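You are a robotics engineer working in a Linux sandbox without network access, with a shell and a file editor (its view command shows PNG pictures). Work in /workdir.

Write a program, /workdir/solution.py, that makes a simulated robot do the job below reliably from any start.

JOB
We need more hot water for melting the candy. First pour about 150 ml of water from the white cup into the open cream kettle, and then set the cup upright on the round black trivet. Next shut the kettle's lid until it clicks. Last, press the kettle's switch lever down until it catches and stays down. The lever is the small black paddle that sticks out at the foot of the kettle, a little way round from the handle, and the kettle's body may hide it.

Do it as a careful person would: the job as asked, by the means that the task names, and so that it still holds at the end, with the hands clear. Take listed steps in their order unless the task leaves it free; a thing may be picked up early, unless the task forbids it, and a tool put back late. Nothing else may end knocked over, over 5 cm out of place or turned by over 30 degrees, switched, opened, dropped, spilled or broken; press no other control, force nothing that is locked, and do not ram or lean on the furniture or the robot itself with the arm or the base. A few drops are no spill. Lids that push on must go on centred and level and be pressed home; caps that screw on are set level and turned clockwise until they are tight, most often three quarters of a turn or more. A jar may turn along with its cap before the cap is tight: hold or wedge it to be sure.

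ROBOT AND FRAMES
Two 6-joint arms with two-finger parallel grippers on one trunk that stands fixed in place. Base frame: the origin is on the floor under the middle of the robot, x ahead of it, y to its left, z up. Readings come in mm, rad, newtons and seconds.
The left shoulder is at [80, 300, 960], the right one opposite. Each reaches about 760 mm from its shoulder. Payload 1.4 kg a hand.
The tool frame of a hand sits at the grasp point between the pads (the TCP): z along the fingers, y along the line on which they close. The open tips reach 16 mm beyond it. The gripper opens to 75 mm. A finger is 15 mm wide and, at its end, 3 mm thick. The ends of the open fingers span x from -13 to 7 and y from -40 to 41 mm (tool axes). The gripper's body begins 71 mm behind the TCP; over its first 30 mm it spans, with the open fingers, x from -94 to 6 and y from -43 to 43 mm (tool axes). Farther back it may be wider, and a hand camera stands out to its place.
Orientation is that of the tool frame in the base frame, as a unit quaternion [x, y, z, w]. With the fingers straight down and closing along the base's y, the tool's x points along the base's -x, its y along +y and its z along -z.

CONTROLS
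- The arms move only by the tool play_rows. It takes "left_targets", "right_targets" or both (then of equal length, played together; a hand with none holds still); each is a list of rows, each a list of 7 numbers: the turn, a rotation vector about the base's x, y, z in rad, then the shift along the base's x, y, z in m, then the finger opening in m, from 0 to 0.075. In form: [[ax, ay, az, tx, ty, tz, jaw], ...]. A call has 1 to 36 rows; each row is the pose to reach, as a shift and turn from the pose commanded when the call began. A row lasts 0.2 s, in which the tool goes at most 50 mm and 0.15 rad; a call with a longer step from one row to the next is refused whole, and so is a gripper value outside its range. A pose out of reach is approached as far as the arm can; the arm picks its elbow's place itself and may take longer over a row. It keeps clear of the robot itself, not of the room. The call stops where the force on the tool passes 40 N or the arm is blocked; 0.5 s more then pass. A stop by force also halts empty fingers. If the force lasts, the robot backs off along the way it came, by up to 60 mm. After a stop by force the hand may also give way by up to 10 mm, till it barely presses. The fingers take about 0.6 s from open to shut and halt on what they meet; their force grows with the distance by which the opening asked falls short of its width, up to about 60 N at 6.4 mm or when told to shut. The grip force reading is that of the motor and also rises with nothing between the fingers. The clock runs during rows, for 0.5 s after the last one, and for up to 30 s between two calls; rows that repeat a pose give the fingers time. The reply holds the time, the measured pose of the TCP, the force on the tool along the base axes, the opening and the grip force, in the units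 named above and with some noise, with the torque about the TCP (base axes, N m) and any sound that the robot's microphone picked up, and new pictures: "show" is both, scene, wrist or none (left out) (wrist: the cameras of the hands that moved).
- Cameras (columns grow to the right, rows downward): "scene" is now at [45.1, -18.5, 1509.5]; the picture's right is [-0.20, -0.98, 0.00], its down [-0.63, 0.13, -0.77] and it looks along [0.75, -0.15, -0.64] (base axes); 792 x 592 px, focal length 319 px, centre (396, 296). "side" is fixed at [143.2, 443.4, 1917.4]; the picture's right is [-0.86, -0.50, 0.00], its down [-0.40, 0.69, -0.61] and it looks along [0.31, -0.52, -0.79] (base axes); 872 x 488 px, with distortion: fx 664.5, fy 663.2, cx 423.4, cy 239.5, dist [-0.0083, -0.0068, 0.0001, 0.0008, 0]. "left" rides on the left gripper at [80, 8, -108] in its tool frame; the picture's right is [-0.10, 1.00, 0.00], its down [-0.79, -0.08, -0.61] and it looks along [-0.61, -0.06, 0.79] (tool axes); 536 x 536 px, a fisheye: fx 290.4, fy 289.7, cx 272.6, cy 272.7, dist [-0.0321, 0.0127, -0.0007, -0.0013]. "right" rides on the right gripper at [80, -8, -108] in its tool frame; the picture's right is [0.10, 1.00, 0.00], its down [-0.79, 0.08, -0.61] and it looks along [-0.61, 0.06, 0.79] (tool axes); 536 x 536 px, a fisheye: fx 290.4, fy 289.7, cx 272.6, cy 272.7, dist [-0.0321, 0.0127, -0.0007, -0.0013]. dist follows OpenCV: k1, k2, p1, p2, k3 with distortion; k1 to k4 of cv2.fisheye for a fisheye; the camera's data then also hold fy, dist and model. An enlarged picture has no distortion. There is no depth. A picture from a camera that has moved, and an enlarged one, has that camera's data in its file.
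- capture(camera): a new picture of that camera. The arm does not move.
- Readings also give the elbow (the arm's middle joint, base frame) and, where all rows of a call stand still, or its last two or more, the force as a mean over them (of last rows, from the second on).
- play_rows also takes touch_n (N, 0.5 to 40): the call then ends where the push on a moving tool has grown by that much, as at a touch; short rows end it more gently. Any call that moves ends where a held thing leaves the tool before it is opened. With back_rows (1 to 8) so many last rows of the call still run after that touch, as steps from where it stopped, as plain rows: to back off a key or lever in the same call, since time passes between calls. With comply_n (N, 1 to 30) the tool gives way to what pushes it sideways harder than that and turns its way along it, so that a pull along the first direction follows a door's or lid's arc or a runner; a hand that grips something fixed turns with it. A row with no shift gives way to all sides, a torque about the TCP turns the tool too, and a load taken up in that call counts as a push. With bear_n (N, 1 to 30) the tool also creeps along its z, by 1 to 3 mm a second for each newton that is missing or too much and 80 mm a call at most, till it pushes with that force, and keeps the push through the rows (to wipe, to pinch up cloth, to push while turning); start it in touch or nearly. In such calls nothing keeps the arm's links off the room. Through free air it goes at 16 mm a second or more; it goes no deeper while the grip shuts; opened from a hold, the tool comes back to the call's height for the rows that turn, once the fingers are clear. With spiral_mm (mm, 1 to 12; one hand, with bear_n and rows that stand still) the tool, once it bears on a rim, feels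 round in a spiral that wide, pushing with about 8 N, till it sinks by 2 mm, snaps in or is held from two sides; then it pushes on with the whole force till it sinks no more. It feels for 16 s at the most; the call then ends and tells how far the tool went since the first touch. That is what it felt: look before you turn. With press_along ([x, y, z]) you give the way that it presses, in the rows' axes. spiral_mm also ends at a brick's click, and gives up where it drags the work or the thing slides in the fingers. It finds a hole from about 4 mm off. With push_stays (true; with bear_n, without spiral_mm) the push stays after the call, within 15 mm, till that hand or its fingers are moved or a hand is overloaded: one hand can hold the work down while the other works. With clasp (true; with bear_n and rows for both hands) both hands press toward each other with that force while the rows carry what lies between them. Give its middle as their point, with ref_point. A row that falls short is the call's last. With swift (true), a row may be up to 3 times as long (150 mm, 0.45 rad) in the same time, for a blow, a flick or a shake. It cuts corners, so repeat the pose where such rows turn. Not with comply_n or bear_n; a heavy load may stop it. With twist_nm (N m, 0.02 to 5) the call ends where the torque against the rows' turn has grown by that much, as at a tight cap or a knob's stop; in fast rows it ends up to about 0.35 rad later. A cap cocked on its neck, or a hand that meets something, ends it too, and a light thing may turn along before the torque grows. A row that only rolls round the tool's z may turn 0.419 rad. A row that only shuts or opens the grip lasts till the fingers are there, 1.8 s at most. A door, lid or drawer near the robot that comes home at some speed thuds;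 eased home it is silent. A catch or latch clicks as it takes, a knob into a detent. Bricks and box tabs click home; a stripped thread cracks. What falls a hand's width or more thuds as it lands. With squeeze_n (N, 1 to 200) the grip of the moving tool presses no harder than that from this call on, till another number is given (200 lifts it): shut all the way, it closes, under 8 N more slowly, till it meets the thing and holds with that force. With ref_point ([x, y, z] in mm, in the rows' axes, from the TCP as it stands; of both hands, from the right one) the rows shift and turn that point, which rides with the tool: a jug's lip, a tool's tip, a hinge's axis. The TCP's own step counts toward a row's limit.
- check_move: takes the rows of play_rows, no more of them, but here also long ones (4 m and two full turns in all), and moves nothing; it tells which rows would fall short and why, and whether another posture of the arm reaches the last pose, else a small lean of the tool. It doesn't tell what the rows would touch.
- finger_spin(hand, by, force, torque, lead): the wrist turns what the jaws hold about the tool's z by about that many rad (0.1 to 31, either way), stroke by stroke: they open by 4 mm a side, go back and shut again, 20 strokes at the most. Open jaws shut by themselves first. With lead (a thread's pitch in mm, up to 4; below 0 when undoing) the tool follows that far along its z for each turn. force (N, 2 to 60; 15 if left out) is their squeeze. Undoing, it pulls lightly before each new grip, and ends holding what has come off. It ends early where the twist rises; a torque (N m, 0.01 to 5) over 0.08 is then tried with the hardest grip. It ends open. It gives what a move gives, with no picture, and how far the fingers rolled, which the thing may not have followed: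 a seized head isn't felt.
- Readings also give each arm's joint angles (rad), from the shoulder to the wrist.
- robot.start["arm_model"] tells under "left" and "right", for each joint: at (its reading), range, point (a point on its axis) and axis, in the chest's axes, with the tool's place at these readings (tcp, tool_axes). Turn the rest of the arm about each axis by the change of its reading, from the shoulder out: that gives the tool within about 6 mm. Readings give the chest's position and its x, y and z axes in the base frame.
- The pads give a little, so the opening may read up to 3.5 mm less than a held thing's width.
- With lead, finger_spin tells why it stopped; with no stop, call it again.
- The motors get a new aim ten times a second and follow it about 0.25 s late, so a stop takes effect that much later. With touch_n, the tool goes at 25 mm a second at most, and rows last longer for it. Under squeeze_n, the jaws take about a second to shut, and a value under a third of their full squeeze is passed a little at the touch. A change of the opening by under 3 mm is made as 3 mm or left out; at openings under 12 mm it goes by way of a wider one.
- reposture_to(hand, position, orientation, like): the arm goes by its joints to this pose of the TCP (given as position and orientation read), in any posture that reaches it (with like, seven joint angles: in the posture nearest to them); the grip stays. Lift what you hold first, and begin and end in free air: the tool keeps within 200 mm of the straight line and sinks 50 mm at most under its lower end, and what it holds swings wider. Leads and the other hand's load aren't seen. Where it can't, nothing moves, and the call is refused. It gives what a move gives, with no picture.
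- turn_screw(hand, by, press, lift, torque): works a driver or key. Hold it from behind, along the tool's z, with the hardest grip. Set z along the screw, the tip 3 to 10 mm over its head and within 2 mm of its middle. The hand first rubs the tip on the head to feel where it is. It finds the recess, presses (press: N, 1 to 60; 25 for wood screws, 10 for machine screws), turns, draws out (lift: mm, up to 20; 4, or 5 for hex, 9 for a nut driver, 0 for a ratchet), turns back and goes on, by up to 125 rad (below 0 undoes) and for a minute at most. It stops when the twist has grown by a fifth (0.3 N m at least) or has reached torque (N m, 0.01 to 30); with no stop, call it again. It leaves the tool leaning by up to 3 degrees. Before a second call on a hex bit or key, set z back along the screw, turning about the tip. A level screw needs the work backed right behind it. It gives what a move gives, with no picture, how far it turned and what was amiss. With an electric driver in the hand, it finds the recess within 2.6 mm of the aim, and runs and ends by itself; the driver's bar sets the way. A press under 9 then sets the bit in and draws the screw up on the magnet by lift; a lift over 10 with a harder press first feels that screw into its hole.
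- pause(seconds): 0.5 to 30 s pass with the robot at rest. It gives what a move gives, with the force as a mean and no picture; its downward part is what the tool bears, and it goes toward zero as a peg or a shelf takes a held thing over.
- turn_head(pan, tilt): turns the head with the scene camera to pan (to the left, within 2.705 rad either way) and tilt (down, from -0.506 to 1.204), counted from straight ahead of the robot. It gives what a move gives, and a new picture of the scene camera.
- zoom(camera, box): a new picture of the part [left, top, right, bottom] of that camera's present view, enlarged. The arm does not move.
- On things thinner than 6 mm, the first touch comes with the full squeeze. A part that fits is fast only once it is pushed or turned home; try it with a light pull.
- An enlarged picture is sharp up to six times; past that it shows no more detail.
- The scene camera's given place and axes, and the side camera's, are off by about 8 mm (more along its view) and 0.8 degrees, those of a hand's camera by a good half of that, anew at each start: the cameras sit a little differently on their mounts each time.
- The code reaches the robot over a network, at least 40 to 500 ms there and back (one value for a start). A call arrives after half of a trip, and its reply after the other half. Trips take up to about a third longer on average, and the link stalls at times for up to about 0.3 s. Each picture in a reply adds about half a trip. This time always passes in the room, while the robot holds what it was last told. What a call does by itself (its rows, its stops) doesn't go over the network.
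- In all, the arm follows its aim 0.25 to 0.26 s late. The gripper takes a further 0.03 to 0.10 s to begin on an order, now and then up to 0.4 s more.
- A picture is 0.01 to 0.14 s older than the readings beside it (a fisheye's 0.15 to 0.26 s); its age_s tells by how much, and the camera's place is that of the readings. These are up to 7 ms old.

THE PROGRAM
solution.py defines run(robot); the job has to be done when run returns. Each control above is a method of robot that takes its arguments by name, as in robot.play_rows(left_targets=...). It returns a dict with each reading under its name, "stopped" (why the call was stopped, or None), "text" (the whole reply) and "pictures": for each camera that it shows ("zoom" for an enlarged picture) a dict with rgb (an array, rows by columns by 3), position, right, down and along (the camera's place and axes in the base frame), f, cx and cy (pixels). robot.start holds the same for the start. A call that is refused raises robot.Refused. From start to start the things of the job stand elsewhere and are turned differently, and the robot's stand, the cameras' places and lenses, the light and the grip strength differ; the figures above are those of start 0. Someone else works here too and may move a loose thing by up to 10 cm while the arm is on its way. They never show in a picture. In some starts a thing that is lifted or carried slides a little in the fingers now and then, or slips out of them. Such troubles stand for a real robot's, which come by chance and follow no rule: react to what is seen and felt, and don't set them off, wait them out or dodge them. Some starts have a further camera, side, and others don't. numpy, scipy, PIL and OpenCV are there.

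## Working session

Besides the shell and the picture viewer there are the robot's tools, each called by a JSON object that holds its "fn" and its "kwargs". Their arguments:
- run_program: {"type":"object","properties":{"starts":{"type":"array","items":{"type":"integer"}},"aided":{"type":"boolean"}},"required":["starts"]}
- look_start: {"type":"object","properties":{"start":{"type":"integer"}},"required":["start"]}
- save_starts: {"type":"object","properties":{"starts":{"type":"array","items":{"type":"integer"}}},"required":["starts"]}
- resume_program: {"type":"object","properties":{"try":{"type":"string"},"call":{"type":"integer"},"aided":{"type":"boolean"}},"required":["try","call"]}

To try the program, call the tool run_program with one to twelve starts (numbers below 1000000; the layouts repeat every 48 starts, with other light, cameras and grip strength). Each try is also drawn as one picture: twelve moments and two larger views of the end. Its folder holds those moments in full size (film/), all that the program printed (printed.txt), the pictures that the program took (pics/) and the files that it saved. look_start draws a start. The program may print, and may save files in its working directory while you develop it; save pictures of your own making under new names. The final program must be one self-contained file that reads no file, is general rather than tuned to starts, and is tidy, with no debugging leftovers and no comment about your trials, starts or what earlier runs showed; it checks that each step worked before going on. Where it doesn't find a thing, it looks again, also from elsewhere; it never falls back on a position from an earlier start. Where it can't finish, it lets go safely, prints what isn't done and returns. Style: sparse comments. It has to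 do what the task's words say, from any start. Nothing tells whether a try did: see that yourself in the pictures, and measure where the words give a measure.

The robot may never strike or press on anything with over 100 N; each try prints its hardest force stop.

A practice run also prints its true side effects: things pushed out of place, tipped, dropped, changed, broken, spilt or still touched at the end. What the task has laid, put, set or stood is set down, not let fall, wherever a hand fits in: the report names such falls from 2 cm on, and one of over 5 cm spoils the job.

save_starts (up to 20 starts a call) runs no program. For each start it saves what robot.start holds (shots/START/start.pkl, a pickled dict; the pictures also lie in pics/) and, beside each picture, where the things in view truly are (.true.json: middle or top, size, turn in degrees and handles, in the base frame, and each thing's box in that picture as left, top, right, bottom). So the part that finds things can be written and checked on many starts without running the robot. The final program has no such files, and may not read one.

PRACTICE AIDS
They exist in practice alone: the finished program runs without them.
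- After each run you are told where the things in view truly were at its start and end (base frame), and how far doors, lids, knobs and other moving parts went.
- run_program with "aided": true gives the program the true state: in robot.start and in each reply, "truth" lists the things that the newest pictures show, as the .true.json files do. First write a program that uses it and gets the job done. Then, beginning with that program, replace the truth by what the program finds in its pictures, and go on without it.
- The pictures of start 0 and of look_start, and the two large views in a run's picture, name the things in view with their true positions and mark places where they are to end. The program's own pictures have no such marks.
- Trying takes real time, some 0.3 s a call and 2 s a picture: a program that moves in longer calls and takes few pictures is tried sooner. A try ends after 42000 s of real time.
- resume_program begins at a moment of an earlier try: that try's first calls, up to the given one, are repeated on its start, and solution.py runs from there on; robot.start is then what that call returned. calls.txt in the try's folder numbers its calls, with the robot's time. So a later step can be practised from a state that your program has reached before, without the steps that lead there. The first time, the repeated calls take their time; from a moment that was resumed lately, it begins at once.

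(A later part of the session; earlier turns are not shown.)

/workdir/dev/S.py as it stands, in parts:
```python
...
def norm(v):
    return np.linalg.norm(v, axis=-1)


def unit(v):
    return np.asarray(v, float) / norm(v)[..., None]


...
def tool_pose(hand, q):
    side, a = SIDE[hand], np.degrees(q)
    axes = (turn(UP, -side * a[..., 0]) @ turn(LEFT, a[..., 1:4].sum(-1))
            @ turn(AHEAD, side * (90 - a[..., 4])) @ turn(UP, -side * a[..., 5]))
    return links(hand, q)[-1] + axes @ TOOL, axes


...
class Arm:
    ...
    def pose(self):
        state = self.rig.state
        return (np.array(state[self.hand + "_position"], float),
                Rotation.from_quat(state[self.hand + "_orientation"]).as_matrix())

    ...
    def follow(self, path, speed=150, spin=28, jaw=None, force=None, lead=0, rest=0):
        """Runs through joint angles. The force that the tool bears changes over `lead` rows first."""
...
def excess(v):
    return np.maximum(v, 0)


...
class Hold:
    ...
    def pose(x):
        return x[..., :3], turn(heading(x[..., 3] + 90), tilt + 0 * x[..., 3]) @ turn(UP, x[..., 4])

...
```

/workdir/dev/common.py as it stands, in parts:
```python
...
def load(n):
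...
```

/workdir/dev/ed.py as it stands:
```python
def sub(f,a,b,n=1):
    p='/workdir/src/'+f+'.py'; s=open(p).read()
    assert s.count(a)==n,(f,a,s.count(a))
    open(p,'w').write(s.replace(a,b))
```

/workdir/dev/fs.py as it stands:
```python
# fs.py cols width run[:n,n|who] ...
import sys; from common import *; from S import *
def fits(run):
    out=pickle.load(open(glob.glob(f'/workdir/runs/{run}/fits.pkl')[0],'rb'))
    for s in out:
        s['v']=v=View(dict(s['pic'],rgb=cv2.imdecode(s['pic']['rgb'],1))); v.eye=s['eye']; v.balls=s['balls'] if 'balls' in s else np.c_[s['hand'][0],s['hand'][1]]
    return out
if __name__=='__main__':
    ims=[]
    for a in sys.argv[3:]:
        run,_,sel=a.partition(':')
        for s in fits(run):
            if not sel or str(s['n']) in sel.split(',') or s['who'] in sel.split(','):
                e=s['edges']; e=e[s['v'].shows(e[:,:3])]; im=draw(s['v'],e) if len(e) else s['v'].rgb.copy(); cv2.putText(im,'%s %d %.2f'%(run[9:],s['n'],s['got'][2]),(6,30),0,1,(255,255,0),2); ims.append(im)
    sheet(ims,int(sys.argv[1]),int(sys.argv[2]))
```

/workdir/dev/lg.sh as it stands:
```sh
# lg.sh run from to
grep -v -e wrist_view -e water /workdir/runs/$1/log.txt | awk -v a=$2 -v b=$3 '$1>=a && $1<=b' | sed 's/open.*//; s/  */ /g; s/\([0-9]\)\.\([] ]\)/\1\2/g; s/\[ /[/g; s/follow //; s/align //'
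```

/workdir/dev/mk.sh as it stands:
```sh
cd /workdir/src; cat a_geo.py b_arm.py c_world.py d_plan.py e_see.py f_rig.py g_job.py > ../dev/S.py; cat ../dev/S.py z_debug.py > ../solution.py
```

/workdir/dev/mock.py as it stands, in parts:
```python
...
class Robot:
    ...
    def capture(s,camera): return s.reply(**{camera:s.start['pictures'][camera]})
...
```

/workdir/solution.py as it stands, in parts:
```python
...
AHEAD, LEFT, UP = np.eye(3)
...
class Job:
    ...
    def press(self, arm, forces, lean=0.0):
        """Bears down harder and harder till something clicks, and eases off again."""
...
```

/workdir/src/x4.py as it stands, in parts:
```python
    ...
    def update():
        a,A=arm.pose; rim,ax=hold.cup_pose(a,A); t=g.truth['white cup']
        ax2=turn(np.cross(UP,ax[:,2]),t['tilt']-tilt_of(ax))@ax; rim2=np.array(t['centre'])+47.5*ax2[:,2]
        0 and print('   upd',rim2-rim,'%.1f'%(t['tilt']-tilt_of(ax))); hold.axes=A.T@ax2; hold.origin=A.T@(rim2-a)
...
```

```bash
cd /workdir/dev; cat > t8.py <<'E'
from fs import *
M=pickle.load(open('/workdir/runs/030_start5/moves.pkl','rb'))
k=[i for i,m in enumerate(M) if m[1]=='press'][0]
open('/workdir/src/x6.py','w').write('''
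def _run(robot):
    robot.start.update(robot.capture(camera='scene'))
    job=Job(robot); arm=job.rig.arms['right']; arm.aim=np.array(%s); arm.jaw=0; arm.force=8*UP; arm.force_at=np.array([5.,0,1]); arm.drag=np.array(%s)
    job.press(arm,(12,15,17,32),lean=-0.2)
    print('\\n'.join(LOG))
'''%(M[k][2].tolist(),M[k][4].tolist()))
E
python3 t8.py; cd ..; sh dev/mk.sh; cat src/x6.py >> solution.py
```

```text
(no output)
```

{"fn": "resume_program", "kwargs": {"try": "030_start5", "call": 69}}

```text
start 5: the program ran to its end; ended at 261 s after 6 calls; force stops 0; side effects: kettle lid is still touched; picture: runs/031_start5/film.png
truly, at the start (base frame, mm): white cup middle [403.0, -141.0, 958.0], turned 89.0 degrees; kettle middle [550.0, 80.0, 1024.0], turned 110.0 degrees; trivet middle [460.0, -335.0, 919.0], turned 60.0 degrees; kettle lid middle [542.0, 100.0, 1182.0], turned to 82.0 degrees (shut 0.0, open 82.0); kettle switch middle [633.0, 135.0, 948.0], turned to 0.0 degrees (shut 0.0, open 14.0); hob four zone key middle [422.0, 393.0, 916.0], slid to -0.0 (shut 0.0, open 2.0); hob three zone key middle [422.0, 433.0, 916.0], slid to -0.0 (shut 0.0, open 2.0); oven temperature dial middle [315.0, 353.0, 816.0], turned to 0.0 degrees (shut 0.0, open 260.0); hob two zone key middle [422.0, 473.0, 916.0], slid to -0.0 (shut 0.0, open 2.0); hob one zone key middle [422.0, 513.0, 916.0], slid to -0.0 (shut 0.0, open 2.0); hob plus key middle [422.0, 573.0, 916.0], slid to -0.0 (shut 0.0, open 2.0); hob minus key middle [422.0, 613.0, 916.0], slid to -0.0 (shut 0.0, open 2.0); kettle base middle [561.0, 50.0, 921.0], turned -71.0 degrees; hob power key middle [422.0, 653.0, 916.0], slid to -0.0 (shut 0.0, open 2.0); oven mode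 dial middle [315.0, 693.0, 816.0], turned to -0.0 degrees (shut 0.0, open 270.0)
truly, at the end (base frame, mm): white cup middle [473.0, -340.0, 976.0], turned 43.0 degrees; kettle middle [550.0, 79.0, 1024.0], turned 110.0 degrees; trivet middle [460.0, -335.0, 919.0], turned 60.0 degrees; kettle lid middle [559.0, 53.0, 1125.0], turned to 0.0 degrees (shut 0.0, open 82.0); kettle switch middle [632.0, 135.0, 948.0], turned to 0.0 degrees (shut 0.0, open 14.0); kettle base middle [561.0, 50.0, 921.0], turned -71.0 degrees; hob two zone key middle [422.0, 473.0, 916.0], slid to -0.0 (shut 0.0, open 2.0); hob one zone key middle [422.0, 513.0, 916.0], slid to -0.0 (shut 0.0, open 2.0); hob three zone key middle [422.0, 433.0, 916.0], slid to -0.0 (shut 0.0, open 2.0); hob four zone key middle [422.0, 393.0, 916.0], slid to -0.0 (shut 0.0, open 2.0); hob plus key middle [422.0, 573.0, 916.0], slid to -0.0 (shut 0.0, open 2.0); hob minus key middle [422.0, 613.0, 916.0], slid to -0.0 (shut 0.0, open 2.0); kettle base cord middle [783.0, 79.0, 970.0]; hob power key middle [422.0, 653.0, 916.0], slid to -0.0 (shut 0.0, open 2.0); oven temperature dial middle [315.0, 353.0, 816.0], turned to 0.0 degrees (shut 0.0, open 260.0); oven mode dial middle [315.0, 693.0, 816.0], turned to -0.0 degrees (shut 0.0, open 270.0)
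truly, parts that move: kettle lid turns from 0 (shut) to 82 (open) degrees: 82 at the start, 0 to 82 on the way, 0 at the end; kettle switch turns from 0 (shut) to 14 (open) degrees: 0 at the start, 0 to 0 on the way, 0 at the end; hob four zone key slides from 0 (shut) to 2 (open) mm: -0 at the start, -0 to -0 on the way, -0 at the end; hob three zone key slides from 0 (shut) to 2 (open) mm: -0 at the start, -0 to -0 on the way, -0 at the end; oven temperature dial turns from 0 (shut) to 260 (open) degrees: 0 at the start, 0 to 0 on the way, 0 at the end; hob two zone key slides from 0 (shut) to 2 (open) mm: -0 at the start, -0 to -0 on the way, -0 at the end; hob one zone key slides from 0 (shut) to 2 (open) mm: -0 at the start, -0 to -0 on the way, -0 at the end; hob plus key slides from 0 (shut) to 2 (open) mm: -0 at the start, -0 to -0 on the way, -0 at the end
  1   follow right press [ 562.   42. 1151.] err [-0. -0. -4.] F [ 1.  0. 12.] [-3. -2.  7.] o 21.9
  2   follow right press [ 562.   43. 1150.] err [-1.  0. -5.] F [ 1.  1. 15.] [-2. -1.  9.] o 21.9
  3   follow right press [ 562.   44. 1148.] err [-1.  1. -6.] F [ 1.  1. 17.] [-2. -2. 11.] o 21.9
  4 !! stopped in row 6 (right hand): the arm was blocked; the commanded pose is now the measured one heard: click
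  4   follow right press [ 565.   47. 1156.] err [2. 4. 1.] F [ 4.  3. 32.] [-12.  -8.  -2.] o 21.9
  5   follow right press [ 562.   44. 1156.] err [-1.  2.  1.] F [0. 0. 1.] [2. 2. 2.] o 21.9
STOP@4 r:click32N t261
```

```bash
cd /workdir/dev; python3 - <<'E'
from ed import sub
sub('g_job','''        start = arm.q
        steps = int(norm(tool_pose(arm.hand, goal)[0] - arm.pose[0]) / 18) + 1
        for q in np.linspace(start, goal, steps + 1)[1:]:
            if not arm.follow([q], speed=45) or norm(tool_pose(arm.hand, q)[0] - arm.pose[0]) > 13:
                return False
        return True
''','''        way = tool_pose(arm.hand, goal)[0] - arm.pose[0]
        for q in np.linspace(arm.q, goal, int(norm(way) / 18) + 2)[1:]:
            moved = arm.follow([q], speed=45)
            off = arm.pose[0] - tool_pose(arm.hand, q)[0]
            if not moved or norm(off - excess(off @ unit(way)) * unit(way)) > 14:
                return False
        return True
''')
sub('g_job','''            moved = arm.follow([q], force=force * UP - lean * excess(force - 8) * ahead, lead=3)
            if not moved or self.rig.clicks > clicks or norm(arm.pose[0] - start) > 30:
                break
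''','''            strained = arm.q
            if not arm.follow([q], force=force * UP - lean * excess(force - 8) * ahead, lead=3):
                arm.aim, arm.force = strained, 0 * UP
                break
            if self.rig.clicks > clicks or norm(arm.pose[0] - start) > 30:
                break
''')
sub('g_job','(8, *range(12, 33, 2))','(8, 12, 15, 18, 21, 32)')
E
cd ..; sh dev/mk.sh; cd dev; time OMP_NUM_THREADS=1 python3 mock.py 18 2>&1 | tail
```

```text
18 [561 150] Done. r30 l l gap50 cup19 off19 left45 t104
real	0m30.120s
user	0m29.136s
sys	0m0.900s
```

{"fn": "run_program", "kwargs": {"starts": [18,19,20,22,24,25,29,30]}}

```text
start 18: the program ran to its end; ended at 258 s after 91 calls; force stops 0; side effects: none; picture: runs/032_start18/film.png
truly, at the start (base frame, mm): white cup middle [428.0, -72.0, 958.0], turned -89.0 degrees; kettle middle [550.0, 180.0, 1024.0], turned 110.0 degrees; trivet middle [546.0, -268.0, 919.0], turned 16.0 degrees; kettle lid middle [542.0, 200.0, 1182.0], turned to 82.0 degrees (shut 0.0, open 82.0); kettle switch middle [633.0, 235.0, 948.0], turned to 0.0 degrees (shut 0.0, open 14.0); hob four zone key middle [422.0, 493.0, 916.0], slid to -0.0 (shut 0.0, open 2.0); oven temperature dial middle [315.0, 453.0, 816.0], turned to -0.0 degrees (shut 0.0, open 260.0); hob three zone key middle [422.0, 533.0, 916.0], slid to -0.0 (shut 0.0, open 2.0); kettle base middle [561.0, 150.0, 921.0], turned -71.0 degrees; hob two zone key middle [422.0, 573.0, 916.0], slid to -0.0 (shut 0.0, open 2.0); hob one zone key middle [422.0, 613.0, 916.0], slid to -0.0 (shut 0.0, open 2.0); hob plus key middle [422.0, 673.0, 916.0], slid to -0.0 (shut 0.0, open 2.0); hob minus key middle [422.0, 713.0,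 916.0], slid to -0.0 (shut 0.0, open 2.0)
truly, at the end (base frame, mm): white cup middle [553.0, -270.0, 976.0], turned -134.0 degrees; kettle middle [550.0, 180.0, 1024.0], turned 109.0 degrees; trivet middle [546.0, -268.0, 919.0], turned 16.0 degrees; kettle lid middle [559.0, 153.0, 1125.0], turned to -0.0 degrees (shut 0.0, open 82.0); kettle switch middle [632.0, 234.0, 939.0], turned to 14.0 degrees (shut 0.0, open 14.0); hob four zone key middle [422.0, 493.0, 916.0], slid to -0.0 (shut 0.0, open 2.0); hob three zone key middle [422.0, 533.0, 916.0], slid to -0.0 (shut 0.0, open 2.0); hob two zone key middle [422.0, 573.0, 916.0], slid to -0.0 (shut 0.0, open 2.0); hob one zone key middle [422.0, 613.0, 916.0], slid to -0.0 (shut 0.0, open 2.0); oven temperature dial middle [315.0, 453.0, 816.0], turned to -0.0 degrees (shut 0.0, open 260.0); hob plus key middle [422.0, 673.0, 916.0], slid to -0.0 (shut 0.0, open 2.0)
truly, parts that move: kettle lid turns from 0 (shut) to 82 (open) degrees: 82 at the start, -0 to 82 on the way, -0 at the end; kettle switch turns from 0 (shut) to 14 (open) degrees: 0 at the start, 0 to 14 on the way, 14 at the end; hob four zone key slides from 0 (shut) to 2 (open) mm: -0 at the start, -0 to -0 on the way, -0 at the end; oven temperature dial turns from 0 (shut) to 260 (open) degrees: -0 at the start, -0 to -0 on the way, -0 at the end; hob three zone key slides from 0 (shut) to 2 (open) mm: -0 at the start, -0 to -0 on the way, -0 at the end; hob two zone key slides from 0 (shut) to 2 (open) mm: -0 at the start, -0 to -0 on the way, -0 at the end; hob one zone key slides from 0 (shut) to 2 (open) mm: -0 at the start, -0 to -0 on the way, -0 at the end; hob plus key slides from 0 (shut) to 2 (open) mm: -0 at the start, -0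 to -0 on the way, -0 at the end
Poured about 150 ml.
Done.
r30 191ml o8.6 o8.0/200ml o6.4/204ml o6.1/54ml l:click15N l:click10N lit t257

start 19: the program ran to its end; ended at 247 s after 88 calls; force stops 0; side effects: none; picture: runs/032_start19/film.png
truly, at the start (base frame, mm): white cup middle [460.0, -90.0, 958.0], turned 180.0 degrees; kettle middle [600.0, 130.0, 1024.0], turned 110.0 degrees; trivet middle [516.0, -297.0, 919.0], turned 153.0 degrees; kettle lid middle [592.0, 150.0, 1182.0], turned to 82.0 degrees (shut 0.0, open 82.0); kettle switch middle [683.0, 185.0, 948.0], turned to 0.0 degrees (shut 0.0, open 14.0); oven temperature dial middle [365.0, 403.0, 816.0], turned to -0.0 degrees (shut 0.0, open 260.0); hob four zone key middle [472.0, 443.0, 916.0], slid to -0.0 (shut 0.0, open 2.0); hob three zone key middle [472.0, 483.0, 916.0], slid to -0.0 (shut 0.0, open 2.0); hob two zone key middle [472.0, 523.0, 916.0], slid to -0.0 (shut 0.0, open 2.0); hob one zone key middle [472.0, 563.0, 916.0], slid to -0.0 (shut 0.0, open 2.0); kettle base middle [611.0, 100.0, 921.0], turned -71.0 degrees; hob plus key middle [472.0, 623.0, 916.0], slid to -0.0 (shut 0.0, open 2.0); hob minus key middle [472.0, 663.0, 916.0], slid to -0.0 (shut 0.0, open 2.0); hob power key middle [472.0, 703.0, 916.0], slid to -0.0 (shut 0.0, open 2.0)
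truly, at the end (base frame, mm): white cup middle [524.0, -298.0, 976.0], turned 151.0 degrees; kettle middle [600.0, 130.0, 1024.0], turned 110.0 degrees; trivet middle [516.0, -297.0, 919.0], turned 153.0 degrees; kettle lid middle [609.0, 103.0, 1125.0], turned to -0.0 degrees (shut 0.0, open 82.0); kettle switch middle [681.0, 184.0, 939.0], turned to 14.0 degrees (shut 0.0, open 14.0); hob three zone key middle [472.0, 483.0, 916.0], slid to -0.0 (shut 0.0, open 2.0); hob four zone key middle [472.0, 443.0, 916.0], slid to -0.0 (shut 0.0, open 2.0); hob two zone key middle [472.0, 523.0, 916.0], slid to -0.0 (shut 0.0, open 2.0); hob one zone key middle [472.0, 563.0, 916.0], slid to -0.0 (shut 0.0, open 2.0); oven temperature dial middle [365.0, 403.0, 816.0], turned to -0.0 degrees (shut 0.0, open 260.0); hob plus key middle [472.0, 623.0, 916.0], slid to -0.0 (shut 0.0, open 2.0); hob minus key middle [472.0, 663.0, 916.0], slid to -0.0 (shut 0.0, open 2.0); hob power key middle [472.0, 703.0, 916.0], slid to -0.0 (shut 0.0, open 2.0)
truly, parts that move: kettle lid turns from 0 (shut) to 82 (open) degrees: 82 at the start, -0 to 82 on the way, -0 at the end; kettle switch turns from 0 (shut) to 14 (open) degrees: 0 at the start, 0 to 14 on the way, 14 at the end; oven temperature dial turns from 0 (shut) to 260 (open) degrees: -0 at the start, -0 to -0 on the way, -0 at the end; hob four zone key slides from 0 (shut) to 2 (open) mm: -0 at the start, -0 to -0 on the way, -0 at the end; hob three zone key slides from 0 (shut) to 2 (open) mm: -0 at the start, -0 to -0 on the way, -0 at the end; hob two zone key slides from 0 (shut) to 2 (open) mm: -0 at the start, -0 to -0 on the way, -0 at the end; hob one zone key slides from 0 (shut) to 2 (open) mm: -0 at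 the start, -0 to -0 on the way, -0 at the end; hob plus key slides from 0 (shut) to 2 (open) mm: -0 at the start, -0 to -0 on the way, -0 at the end
Poured about 145 ml.
Done.
r30 194ml o8.3 o8.2/202ml o7.1/57ml l:click12N l:click6N lit t246

start 20: the program ran to its end; ended at 185 s after 98 calls; force stops 0; side effects: white cup tipped; spilled 199 ml or g; white cup was dropped, not set down; something was spilt; picture: runs/032_start20/film.png
truly, at the start (base frame, mm): white cup middle [403.0, -148.0, 958.0], turned -98.0 degrees; kettle middle [550.0, 80.0, 1024.0], turned 110.0 degrees; trivet middle [448.0, -308.0, 919.0], turned -1.0 degrees; kettle lid middle [542.0, 100.0, 1182.0], turned to 82.0 degrees (shut 0.0, open 82.0); kettle switch middle [633.0, 135.0, 948.0], turned to 0.0 degrees (shut 0.0, open 14.0); hob four zone key middle [422.0, 393.0, 916.0], slid to -0.0 (shut 0.0, open 2.0); hob three zone key middle [422.0, 433.0, 916.0], slid to -0.0 (shut 0.0, open 2.0); oven temperature dial middle [315.0, 353.0, 816.0], turned to 0.0 degrees (shut 0.0, open 260.0); hob two zone key middle [422.0, 473.0, 916.0], slid to -0.0 (shut 0.0, open 2.0); hob one zone key middle [422.0, 513.0, 916.0], slid to -0.0 (shut 0.0, open 2.0); hob plus key middle [422.0, 573.0, 916.0], slid to -0.0 (shut 0.0, open 2.0); hob minus key middle [422.0, 613.0, 916.0], slid to -0.0 (shut 0.0, open 2.0); kettle base middle [561.0, 50.0, 921.0], turned -71.0 degrees; hob power key middle [422.0, 653.0, 916.0], slid to -0.0 (shut 0.0, open 2.0); oven mode dial middle [315.0, 693.0, 816.0], turned to 0.0 degrees (shut 0.0, open 270.0)
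truly, at the end (base frame, mm): white cup middle [701.0, -3.0, 952.0], turned -118.0 degrees; kettle middle [550.0, 80.0, 1024.0], turned 110.0 degrees; trivet middle [448.0, -308.0, 919.0], turned -2.0 degrees; kettle lid middle [542.0, 100.0, 1182.0], turned to 81.9 degrees (shut 0.0, open 82.0); kettle switch middle [633.0, 135.0, 948.0], turned to 0.0 degrees (shut 0.0, open 14.0); hob two zone key middle [422.0, 473.0, 916.0], slid to -0.0 (shut 0.0, open 2.0); hob one zone key middle [422.0, 513.0, 916.0], slid to -0.0 (shut 0.0, open 2.0); hob three zone key middle [422.0, 433.0, 916.0], slid to -0.0 (shut 0.0, open 2.0); hob plus key middle [422.0, 573.0, 916.0], slid to -0.0 (shut 0.0, open 2.0); hob four zone key middle [422.0, 393.0, 916.0], slid to -0.0 (shut 0.0, open 2.0); hob minus key middle [422.0, 613.0, 916.0], slid to -0.0 (shut 0.0, open 2.0); hob power key middle [422.0, 653.0, 916.0], slid to -0.0 (shut 0.0, open 2.0); oven temperature dial middle [315.0, 353.0, 816.0], turned to 0.0 degrees (shut 0.0, open 260.0); oven mode dial middle [315.0, 693.0, 816.0], turned to 0.0 degrees (shut 0.0, open 270.0)
truly, parts that move: kettle lid turns from 0 (shut) to 82 (open) degrees: 82 at the start, 81.9 to 82 on the way, 81.9 at the end; kettle switch turns from 0 (shut) to 14 (open) degrees: 0 at the start, 0 to 0 on the way, 0 at the end; hob four zone key slides from 0 (shut) to 2 (open) mm: -0 at the start, -0 to -0 on the way, -0 at the end; hob three zone key slides from 0 (shut) to 2 (open) mm: -0 at the start, -0 to -0 on the way, -0 at the end; oven temperature dial turns from 0 (shut) to 260 (open) degrees: 0 at the start, 0 to 0 on the way, 0 at the end; hob two zone key slides from 0 (shut) to 2 (open) mm: -0 at the start, -0 to -0 on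 the way, -0 at the end; hob one zone key slides from 0 (shut) to 2 (open) mm: -0 at the start, -0 to -0 on the way, -0 at the end; hob plus key slides from 0 (shut) to 2 (open) mm: -0 at the start, -0 to -0 on the way, -0 at the end
Setback: the cup has slipped out
Setback: the cup is not to be seen
Setback: the cup is not to be seen
Setback: the cup is not to be seen
Setback: the cup is not to be seen
Not done: pouring the water, standing the cup on the trivet, shutting the lid, switching the kettle on.
r35 194ml o7.8 STOP@19 err145@19 low:find_cup=0.26 low:find_cup=0.43 low:find_cup=0.42 low:find_cup=0.35 low:find_cup=0.40 low:find_cup=0.45 low:find_cup=0.36 low:find_cup=0.39 low:find_cup=0.34 low:find_cup=0.37 low:find_cup=0.44 low:find_cup=0.43 low:find_cup=0.25 low:find_cup=0.29 low:find_cup=0.44 low:find_cup=0.45 low:find_cup=0.30 low:find_cup=0.34 low:find_cup=0.43 low:find_cup=0.42 low:find_cup=0.41 low:find_cup=0.39 low:find_cup=0.30 low:find_cup=0.44 low:find_cup=0.43 low:find_cup=0.29 low:find_cup=0.26 low:find_cup=0.45 low:find_cup=0.40 low:find_cup=0.36 low:find_cup=0.38 low:find_cup=0.45 low:find_cup=0.38 low:find_cup=0.27 low:find_cup=0.31 low:find_cup=0.38 low:find_cup=0.42 low:find_cup=0.46 low:find_cup=0.32 low:find_cup=0.30 low:find_cup=0.44 low:find_cup=0.41 low:find_cup=0.28 low:find_cup=0.41 low:find_cup=0.37 low:find_cup=0.36 low:find_cup=0.34 low:find_cup=0.36 low:find_cup=0.39 low:find_cup=0.46 low:find_cup=0.41 low:find_cup=0.32 t180

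start 22: the program ran to its end; ended at 244 s after 90 calls; force stops 0; side effects: none; picture: runs/032_start22/film.png
truly, at the start (base frame, mm): white cup middle [415.0, -125.0, 958.0], turned -168.0 degrees; kettle middle [600.0, 130.0, 1024.0], turned 110.0 degrees; trivet middle [601.0, -281.0, 919.0], turned -86.0 degrees; kettle lid middle [592.0, 150.0, 1182.0], turned to 82.0 degrees (shut 0.0, open 82.0); kettle switch middle [683.0, 185.0, 948.0], turned to 0.0 degrees (shut 0.0, open 14.0); oven temperature dial middle [365.0, 403.0, 816.0], turned to -0.0 degrees (shut 0.0, open 260.0); hob four zone key middle [472.0, 443.0, 916.0], slid to -0.0 (shut 0.0, open 2.0); hob three zone key middle [472.0, 483.0, 916.0], slid to -0.0 (shut 0.0, open 2.0); hob two zone key middle [472.0, 523.0, 916.0], slid to -0.0 (shut 0.0, open 2.0); hob one zone key middle [472.0, 563.0, 916.0], slid to -0.0 (shut 0.0, open 2.0); kettle base middle [611.0, 100.0, 921.0], turned -71.0 degrees; hob plus key middle [472.0, 623.0, 916.0], slid to -0.0 (shut 0.0, open 2.0); hob minus key middle [472.0, 663.0, 916.0], slid to -0.0 (shut 0.0, open 2.0); hob power key middle [472.0, 703.0, 916.0], slid to -0.0 (shut 0.0, open 2.0)
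truly, at the end (base frame, mm): white cup middle [607.0, -285.0, 976.0], turned 156.0 degrees; kettle middle [600.0, 130.0, 1024.0], turned 110.0 degrees; trivet middle [601.0, -281.0, 919.0], turned -86.0 degrees; kettle lid middle [609.0, 104.0, 1125.0], turned to -0.0 degrees (shut 0.0, open 82.0); kettle switch middle [681.0, 185.0, 939.0], turned to 14.0 degrees (shut 0.0, open 14.0); hob three zone key middle [472.0, 483.0, 916.0], slid to -0.0 (shut 0.0, open 2.0); hob two zone key middle [472.0, 523.0, 916.0], slid to -0.0 (shut 0.0, open 2.0); hob four zone key middle [472.0, 443.0, 916.0], slid to -0.0 (shut 0.0, open 2.0); hob one zone key middle [472.0, 563.0, 916.0], slid to -0.0 (shut 0.0, open 2.0); oven temperature dial middle [365.0, 403.0, 816.0], turned to -0.0 degrees (shut 0.0, open 260.0); hob plus key middle [472.0, 623.0, 916.0], slid to -0.0 (shut 0.0, open 2.0); hob minus key middle [472.0, 663.0, 916.0], slid to -0.0 (shut 0.0, open 2.0); hob power key middle [472.0, 703.0, 916.0], slid to -0.0 (shut 0.0, open 2.0); oven mode dial middle [365.0, 743.0, 816.0], turned to -0.0 degrees (shut 0.0, open 270.0)
truly, parts that move: kettle lid turns from 0 (shut) to 82 (open) degrees: 82 at the start, -0 to 82 on the way, -0 at the end; kettle switch turns from 0 (shut) to 14 (open) degrees: 0 at the start, 0 to 14 on the way, 14 at the end; oven temperature dial turns from 0 (shut) to 260 (open) degrees: -0 at the start, -0 to -0 on the way, -0 at the end; hob four zone key slides from 0 (shut) to 2 (open) mm: -0 at the start, -0 to -0 on the way, -0 at the end; hob three zone key slides from 0 (shut) to 2 (open) mm: -0 at the start, -0 to -0 on the way, -0 at the end; hob two zone key slides from 0 (shut) to 2 (open) mm: -0 at the start, -0 to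 -0 on the way, -0 at the end; hob one zone key slides from 0 (shut) to 2 (open) mm: -0 at the start, -0 to -0 on the way, -0 at the end; hob plus key slides from 0 (shut) to 2 (open) mm: -0 at the start, -0 to -0 on the way, -0 at the end
Poured about 146 ml.
Done.
r35 189ml o8.7 o7.6/202ml o7.6/56ml l:click15N l:click6N lit t244

start 24: the program ran to its end; ended at 298 s after 96 calls; force stops 0; side effects: none; picture: runs/032_start24/film.png
truly, at the start (base frame, mm): white cup middle [420.0, -120.0, 958.0], turned -99.0 degrees; kettle middle [600.0, 30.0, 1024.0], turned 110.0 degrees; trivet middle [618.0, -301.0, 919.0], turned 148.0 degrees; kettle lid middle [592.0, 50.0, 1182.0], turned to 81.8 degrees (shut 0.0, open 82.0); kettle switch middle [682.0, 85.0, 948.0], turned to 0.0 degrees (shut 0.0, open 14.0); oven temperature dial middle [365.0, 303.0, 816.0], turned to 0.0 degrees (shut 0.0, open 260.0); hob four zone key middle [472.0, 343.0, 916.0], slid to -0.0 (shut 0.0, open 2.0); hob one zone key middle [472.0, 463.0, 916.0], slid to -0.0 (shut 0.0, open 2.0); hob plus key middle [472.0, 523.0, 916.0], slid to -0.0 (shut 0.0, open 2.0); hob minus key middle [472.0, 563.0, 916.0], slid to -0.0 (shut 0.0, open 2.0); hob power key middle [472.0, 603.0, 916.0], slid to -0.0 (shut 0.0, open 2.0); oven mode dial middle [365.0, 643.0, 816.0], turned to 0.0 degrees (shut 0.0, open 270.0); oven door middle [394.0, 473.0, 530.0], turned to -0.0 degrees (shut 0.0, open 88.0); kettle base middle [611.0, 0.0, 921.0], turned -71.0 degrees; kitchen unit cupboard door middle [427.0, -105.0, 515.0], turned to 0.0 degrees (shut 0.0, open 94.0)
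truly, at the end (base frame, mm): white cup middle [618.0, -301.0, 976.0], turned -138.0 degrees; kettle middle [600.0, 30.0, 1024.0], turned 110.0 degrees; trivet middle [618.0, -301.0, 919.0], turned 148.0 degrees; kettle lid middle [609.0, 3.0, 1125.0], turned to -0.0 degrees (shut 0.0, open 82.0); kettle switch middle [682.0, 84.0, 939.0], turned to 14.0 degrees (shut 0.0, open 14.0); hob one zone key middle [472.0, 463.0, 916.0], slid to -0.0 (shut 0.0, open 2.0); hob two zone key middle [472.0, 423.0, 916.0], slid to -0.0 (shut 0.0, open 2.0); hob three zone key middle [472.0, 383.0, 916.0], slid to -0.0 (shut 0.0, open 2.0); hob four zone key middle [472.0, 343.0, 916.0], slid to -0.0 (shut 0.0, open 2.0); oven temperature dial middle [365.0, 303.0, 816.0], turned to 0.0 degrees (shut 0.0, open 260.0)
truly, parts that move: kettle lid turns from 0 (shut) to 82 (open) degrees: 81.8 at the start, -0 to 81.8 on the way, -0 at the end; kettle switch turns from 0 (shut) to 14 (open) degrees: 0 at the start, 0 to 14 on the way, 14 at the end; oven temperature dial turns from 0 (shut) to 260 (open) degrees: 0 at the start, 0 to 0 on the way, 0 at the end; hob four zone key slides from 0 (shut) to 2 (open) mm: -0 at the start, -0 to -0 on the way, -0 at the end; hob one zone key slides from 0 (shut) to 2 (open) mm: -0 at the start, -0 to -0 on the way, -0 at the end; hob plus key slides from 0 (shut) to 2 (open) mm: -0 at the start, -0 to -0 on the way, -0 at the end; hob minus key slides from 0 (shut) to 2 (open) mm: -0 at the start, -0 to -0 on the way, -0 at the end; hob power key slides from 0 (shut) to 2 (open) mm: -0 at the start, -0 to -0 on the way, -0 at the end
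Poured about 151 ml.
Done.
r35 196ml o8.6 o8.6/205ml o8.6/66ml o8.6/54ml r:click21N err15@74 l:click6N lit t297

start 25: the program ran to its end; ended at 235 s after 87 calls; force stops 0; side effects: none; picture: runs/032_start25/film.png
truly, at the start (base frame, mm): white cup middle [425.0, -108.0, 958.0], turned 9.0 degrees; kettle middle [550.0, 130.0, 1024.0], turned 110.0 degrees; trivet middle [528.0, -312.0, 919.0], turned -116.0 degrees; kettle lid middle [542.0, 150.0, 1182.0], turned to 82.0 degrees (shut 0.0, open 82.0); kettle switch middle [633.0, 185.0, 948.0], turned to 0.0 degrees (shut 0.0, open 14.0); hob four zone key middle [422.0, 443.0, 916.0], slid to -0.0 (shut 0.0, open 2.0); oven temperature dial middle [315.0, 403.0, 816.0], turned to -0.0 degrees (shut 0.0, open 260.0); hob three zone key middle [422.0, 483.0, 916.0], slid to -0.0 (shut 0.0, open 2.0); hob two zone key middle [422.0, 523.0, 916.0], slid to -0.0 (shut 0.0, open 2.0); hob one zone key middle [422.0, 563.0, 916.0], slid to -0.0 (shut 0.0, open 2.0); kettle base middle [561.0, 100.0, 921.0], turned -71.0 degrees; hob plus key middle [422.0, 623.0, 916.0], slid to -0.0 (shut 0.0, open 2.0); hob minus key middle [422.0, 663.0, 916.0], slid to -0.0 (shut 0.0, open 2.0); hob power key middle [422.0, 703.0, 916.0], slid to -0.0 (shut 0.0, open 2.0)
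truly, at the end (base frame, mm): white cup middle [535.0, -312.0, 976.0], turned -21.0 degrees; kettle middle [550.0, 130.0, 1024.0], turned 110.0 degrees; trivet middle [528.0, -312.0, 919.0], turned -116.0 degrees; kettle lid middle [559.0, 103.0, 1125.0], turned to -0.0 degrees (shut 0.0, open 82.0); kettle switch middle [632.0, 184.0, 939.0], turned to 14.0 degrees (shut 0.0, open 14.0); hob three zone key middle [422.0, 483.0, 916.0], slid to -0.0 (shut 0.0, open 2.0); hob four zone key middle [422.0, 443.0, 916.0], slid to -0.0 (shut 0.0, open 2.0); hob two zone key middle [422.0, 523.0, 916.0], slid to -0.0 (shut 0.0, open 2.0); hob one zone key middle [422.0, 563.0, 916.0], slid to -0.0 (shut 0.0, open 2.0); oven temperature dial middle [315.0, 403.0, 816.0], turned to -0.0 degrees (shut 0.0, open 260.0); hob plus key middle [422.0, 623.0, 916.0], slid to -0.0 (shut 0.0, open 2.0); oven mode dial middle [315.0, 743.0, 816.0], turned to -0.0 degrees (shut 0.0, open 270.0)
truly, parts that move: kettle lid turns from 0 (shut) to 82 (open) degrees: 82 at the start, -0 to 82 on the way, -0 at the end; kettle switch turns from 0 (shut) to 14 (open) degrees: 0 at the start, 0 to 14 on the way, 14 at the end; hob four zone key slides from 0 (shut) to 2 (open) mm: -0 at the start, -0 to -0 on the way, -0 at the end; oven temperature dial turns from 0 (shut) to 260 (open) degrees: -0 at the start, -0 to -0 on the way, -0 at the end; hob three zone key slides from 0 (shut) to 2 (open) mm: -0 at the start, -0 to -0 on the way, -0 at the end; hob two zone key slides from 0 (shut) to 2 (open) mm: -0 at the start, -0 to -0 on the way, -0 at the end; hob one zone key slides from 0 (shut) to 2 (open) mm: -0 at the start, -0 to -0 on the way, -0 at the end; hob plus key slides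 from 0 (shut) to 2 (open) mm: -0 at the start, -0 to -0 on the way, -0 at the end
Poured about 145 ml.
Done.
r35 193ml o8.5 o8.5/204ml o8.2/59ml l:click18N l:click10N lit t234

start 29: the program ran to its end; ended at 376 s after 133 calls; force stops 0; side effects: none; picture: runs/032_start29/film.png
truly, at the start (base frame, mm): white cup middle [441.0, -54.0, 958.0], turned -140.0 degrees; kettle middle [600.0, 180.0, 1024.0], turned 110.0 degrees; trivet middle [631.0, -238.0, 919.0], turned 171.0 degrees; kettle lid middle [592.0, 200.0, 1182.0], turned to 82.0 degrees (shut 0.0, open 82.0); kettle switch middle [683.0, 235.0, 948.0], turned to 0.0 degrees (shut 0.0, open 14.0); oven temperature dial middle [365.0, 453.0, 816.0], turned to 0.0 degrees (shut 0.0, open 260.0); hob four zone key middle [472.0, 493.0, 916.0], slid to -0.0 (shut 0.0, open 2.0); hob three zone key middle [472.0, 533.0, 916.0], slid to -0.0 (shut 0.0, open 2.0); hob two zone key middle [472.0, 573.0, 916.0], slid to -0.0 (shut 0.0, open 2.0); kettle base middle [611.0, 150.0, 921.0], turned -71.0 degrees; hob one zone key middle [472.0, 613.0, 916.0], slid to -0.0 (shut 0.0, open 2.0)
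truly, at the end (base frame, mm): white cup middle [634.0, -240.0, 976.0], turned 155.0 degrees; kettle middle [600.0, 180.0, 1024.0], turned 110.0 degrees; trivet middle [631.0, -238.0, 919.0], turned 170.0 degrees; kettle lid middle [609.0, 153.0, 1125.0], turned to -0.0 degrees (shut 0.0, open 82.0); kettle switch middle [682.0, 234.0, 939.0], turned to 14.0 degrees (shut 0.0, open 14.0); hob four zone key middle [472.0, 493.0, 916.0], slid to -0.0 (shut 0.0, open 2.0); hob three zone key middle [472.0, 533.0, 916.0], slid to -0.0 (shut 0.0, open 2.0); oven temperature dial middle [365.0, 453.0, 816.0], turned to 0.0 degrees (shut 0.0, open 260.0); hob two zone key middle [472.0, 573.0, 916.0], slid to -0.0 (shut 0.0, open 2.0); hob one zone key middle [472.0, 613.0, 916.0], slid to -0.0 (shut 0.0, open 2.0); hob plus key middle [472.0, 673.0, 916.0], slid to -0.0 (shut 0.0, open 2.0); oven mode dial middle [365.0, 793.0, 816.0], turned to -0.0 degrees (shut 0.0, open 270.0)
truly, parts that move: kettle lid turns from 0 (shut) to 82 (open) degrees: 82 at the start, -0 to 82 on the way, -0 at the end; kettle switch turns from 0 (shut) to 14 (open) degrees: 0 at the start, 0 to 14 on the way, 14 at the end; oven temperature dial turns from 0 (shut) to 260 (open) degrees: 0 at the start, 0 to 0 on the way, 0 at the end; hob four zone key slides from 0 (shut) to 2 (open) mm: -0 at the start, -0 to -0 on the way, -0 at the end; hob three zone key slides from 0 (shut) to 2 (open) mm: -0 at the start, -0 to -0 on the way, -0 at the end; hob two zone key slides from 0 (shut) to 2 (open) mm: -0 at the start, -0 to -0 on the way, -0 at the end; hob one zone key slides from 0 (shut) to 2 (open) mm: -0 at the start, -0 to -0 on the way, -0 at the end; hob plus key slides from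 0 (shut) to 2 (open) mm: -0 at the start, -0 to -0 on the way, -0 at the end
Poured about 153 ml.
Setback: the cup has slipped out
Done.
l35 195ml o8.4 o8.4/200ml o7.2/47ml r35 46ml o8.7 STOP@55 err193@55 r35 49ml o9.1 err13@96 STOP@107 l:click32N err18@110 l:click10N lit t375

start 30: the program ran to its end; ended at 290 s after 86 calls; force stops 0; side effects: none; picture: runs/032_start30/film.png
truly, at the start (base frame, mm): white cup middle [433.0, -67.0, 958.0], turned 175.0 degrees; kettle middle [600.0, 130.0, 1024.0], turned 110.0 degrees; trivet middle [556.0, -295.0, 919.0], turned 46.0 degrees; kettle lid middle [592.0, 150.0, 1182.0], turned to 82.0 degrees (shut 0.0, open 82.0); kettle switch middle [683.0, 185.0, 948.0], turned to 0.0 degrees (shut 0.0, open 14.0); oven temperature dial middle [365.0, 403.0, 816.0], turned to -0.0 degrees (shut 0.0, open 260.0); hob four zone key middle [472.0, 443.0, 916.0], slid to -0.0 (shut 0.0, open 2.0); hob three zone key middle [472.0, 483.0, 916.0], slid to -0.0 (shut 0.0, open 2.0); hob two zone key middle [472.0, 523.0, 916.0], slid to -0.0 (shut 0.0, open 2.0); hob one zone key middle [472.0, 563.0, 916.0], slid to -0.0 (shut 0.0, open 2.0); hob plus key middle [472.0, 623.0, 916.0], slid to -0.0 (shut 0.0, open 2.0); kettle base middle [611.0, 100.0, 921.0], turned -71.0 degrees; hob minus key middle [472.0, 663.0, 916.0], slid to -0.0 (shut 0.0, open 2.0); oven mode dial middle [365.0, 743.0, 816.0], turned to 0.0 degrees (shut 0.0, open 270.0)
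truly, at the end (base frame, mm): white cup middle [562.0, -295.0, 976.0], turned 147.0 degrees; kettle middle [600.0, 130.0, 1024.0], turned 110.0 degrees; trivet middle [556.0, -295.0, 919.0], turned 46.0 degrees; kettle lid middle [609.0, 103.0, 1125.0], turned to -0.0 degrees (shut 0.0, open 82.0); kettle switch middle [682.0, 184.0, 939.0], turned to 14.0 degrees (shut 0.0, open 14.0); hob three zone key middle [472.0, 483.0, 916.0], slid to -0.0 (shut 0.0, open 2.0); hob four zone key middle [472.0, 443.0, 916.0], slid to -0.0 (shut 0.0, open 2.0); hob two zone key middle [472.0, 523.0, 916.0], slid to -0.0 (shut 0.0, open 2.0); hob one zone key middle [472.0, 563.0, 916.0], slid to -0.0 (shut 0.0, open 2.0); oven temperature dial middle [365.0, 403.0, 816.0], turned to -0.0 degrees (shut 0.0, open 260.0); hob plus key middle [472.0, 623.0, 916.0], slid to -0.0 (shut 0.0, open 2.0); hob minus key middle [472.0, 663.0, 916.0], slid to -0.0 (shut 0.0, open 2.0)
truly, parts that move: kettle lid turns from 0 (shut) to 82 (open) degrees: 82 at the start, -0 to 82 on the way, -0 at the end; kettle switch turns from 0 (shut) to 14 (open) degrees: 0 at the start, 0 to 14 on the way, 14 at the end; oven temperature dial turns from 0 (shut) to 260 (open) degrees: -0 at the start, -0 to -0 on the way, -0 at the end; hob four zone key slides from 0 (shut) to 2 (open) mm: -0 at the start, -0 to -0 on the way, -0 at the end; hob three zone key slides from 0 (shut) to 2 (open) mm: -0 at the start, -0 to -0 on the way, -0 at the end; hob two zone key slides from 0 (shut) to 2 (open) mm: -0 at the start, -0 to -0 on the way, -0 at the end; hob one zone key slides from 0 (shut) to 2 (open) mm: -0 at the start, -0 to -0 on the way, -0 at the end; hob plus key slides from 0 (shut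) to 2 (open) mm: -0 at the start, -0 to -0 on the way, -0 at the end
Poured about 146 ml.
Done.
r35 195ml o9.3 o9.3/200ml o9.1/54ml l:click12N l:click10N lit t289
```

```bash
cd /workdir/dev; sh lg.sh 032_start20 8 21; echo; sh lg.sh 032_start29 44 60; echo; sh lg.sh 032_start29 100 111; sed -n 14,21p ../runs/032_start20/calls.txt;  sed -n 50,57p ../runs/032_start29/calls.txt; ls ../runs/032_start20/film ../runs/032_start20/pics | head -40
```

```text
 8 find_cup 0.92 [407 -158 1004] d [3 -2 -1] tilt 0.0>0.0 yaw -0 
 8 pour plan left 35.0 34 [153 -95 -3 45 -41 -6 0 -6 -1 -15 100 89 58 59]
 8 pour plan left 30.0 30 [147 -96 15 45 -60 -39 1 -13 3 -13 99 85 52 38]
 8 pour plan right 35.0 24 [161 -78 8 19 -41 -36 6 -11 5 -12 103 80 54 38]
 9 right travel [420 -194 1078] err [-0 0 -3] F [0 0 0] [4 1 4] o 49.9
 10 right pick_cup [420 -194 1053] err [0 1 -2] F [0 0 0] [4 0 1] o 49.9
 11 pick_cup 0.90 [409 -143 1010] d [2 14 7] tilt 0.0>3.1 yaw -75 
 12 right pick_cup [422 -180 1042] err [-1 2 1] F [0 0 0] [1 -0 2] o 49.9
 13 pick_cup 0.88 [408 -144 1011] d [-1 -0 0] tilt 3.1>3.2 yaw -75 
 14 right pick_cup [421 -180 1012] err [-0 1 1] F [0 0 0] [0 -0 2] o 49.9
 15 right pick_cup [422 -180 997] err [0 -0 -2] F [0 0 0] [0 1 3] o 49.9
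 17 right pick_cup [422 -181 1035] err [0 1 -1] F [0 0 -5] [-0 1 -7] o 7.8
 18 see_held_cup 1.00 [414 -143 1048] d [6 2 3] tilt 3.4>4.9 yaw -75 
 19 !! stopped in row 9 (right hand): the held thing left the tool; the commanded pose is now the measured one heard: thud
 19 right travel [486 -173 1206] err [-51 -124 -55] F [0 0 -5] [0 -1 0] o 0.0
 21 right rise [487 -173 1243] err [2 0 -3] F [0 0 0] [-5 -1 -7] o 40.0

 44 find_trivet 0.84 [639 -236 916] d [-0 0 0] tilt 0.0>0.0 yaw 0 
 45 right travel [465 -85 1080] err [-0 1 -4] F [0 0 0] [-4 -4 -2] o 50.2
 46 right pick_cup [465 -84 1051] err [-0 1 -6] F [0 0 0] [4 3 1] o 50.2
 47 pick_cup 0.96 [440 -51 1008] d [-3 2 1] tilt 0.0>1.0 yaw -60 
 48 right pick_cup [462 -84 1039] err [0 -0 -0] F [0 0 0] [3 1 2] o 50.2
 49 pick_cup 0.95 [440 -50 1008] d [0 1 0] tilt 1.0>0.6 yaw -60 
 50 right pick_cup [461 -83 1011] err [-1 -1 1] F [0 0 0] [0 -1 3] o 50.2
 51 right pick_cup [462 -82 995] err [0 0 -1] F [0 0 0] [-0 -0 1] o 50.2
 53 right pick_cup [463 -82 1035] err [0 0 0] F [0 0 -3] [-1 0 -8] o 8.7
 54 see_held_cup 0.94 [442 -48 1047] d [1 2 4] tilt 0.6>3.8 yaw -57 
 55 !! stopped in row 5 (right hand): the held thing left the tool; the commanded pose is now the measured one
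 55 right travel [528 -117 1088] err [-109 158 26] F [0 0 -3] [-2 0 -1] o 0.0
 57 right rise [528 -116 1124] err [1 0 -3] F [0 0 0] [-1 1 -0] o 39.9
 58 right travel [252 -480 1073] err [-1 0 -0] F [0 0 0] [2 -2 2] o 39.9
 59 find_cup 0.94 [522 -91 1007] d [10 -10 2] tilt 0.0>0.0 yaw 0 
 60 find_trivet 0.81 [640 -236 916] d [0 -0 -0] tilt 0.0>0.0 yaw 0 

100 left shut_lid [622 134 1155] err [4 0 3] F [0 0 2] [6 -3 7] o 59.7
102 left press [624 136 1155] err [0 0 -3] F [0 0 8] [-2 -0 6] o 20.9
103 left press [623 135 1151] err [0 -0 -6] F [-1 0 12] [2 -1 12] o 20.9
104 left press [623 135 1149] err [-0 -0 -8] F [-2 0 15] [-0 -1 13] o 20.9
105 left press [623 135 1145] err [-0 -0 -12] F [-2 1 18] [-1 -1 16] o 20.9
106 left press [623 134 1142] err [0 -1 -15] F [-3 1 21] [-0 -2 18] o 20.9
107 !! stopped in row 5 (left hand): the arm was blocked; the commanded pose is now the measured one heard: click
107 left press [625 132 1152] err [2 -3 -5] F [-6 2 32] [-15 4 -0] o 20.9
108 left press [624 135 1154] err [1 -0 -3] F [0 0 1] [4 -1 5] o 20.9
110 left withdraw [615 147 1220] err [3 -2 -18] F [0 0 0] [2 -1 -1] o 59.7
111 left travel [255 478 1062] err [2 -2 -12] F [0 0 0] [2 0 2] o 59.7
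14 41.6 s play_rows
15 43.2 s play_rows
16 45.5 s play_rows
17 48.1 s play_rows
18 48.2 s capture
19 53.8 s play_rows
20 55.5 s play_rows
21 57.3 s play_rows
50 149.3 s play_rows
51 151.1 s play_rows
52 153.5 s play_rows
53 156.4 s play_rows
54 156.7 s capture
55 160.9 s play_rows
56 162.7 s play_rows
57 164.7 s play_rows
../runs/032_start20/film:
00_0s.png
01_15s.png
02_38s.png
03_48s.png
04_68s.png
05_81s.png
06_101s.png
07_119s.png
08_138s.png
09_151s.png
10_168s.png
11_185s.png

../runs/032_start20/pics:
000_left.json
000_left.png
000_right.json
000_right.png
000_scene.json
000_scene.png
000_side.json
000_side.png
004_scene.json
004_scene.png
005_zoom.json
005_zoom.png
006_scene.json
006_scene.png
007_zoom.json
007_zoom.png
008_scene.json
008_scene.png
009_zoom.json
009_zoom.png
013_right.json
013_right.png
016_right.json
016_right.png
022_right.json
```

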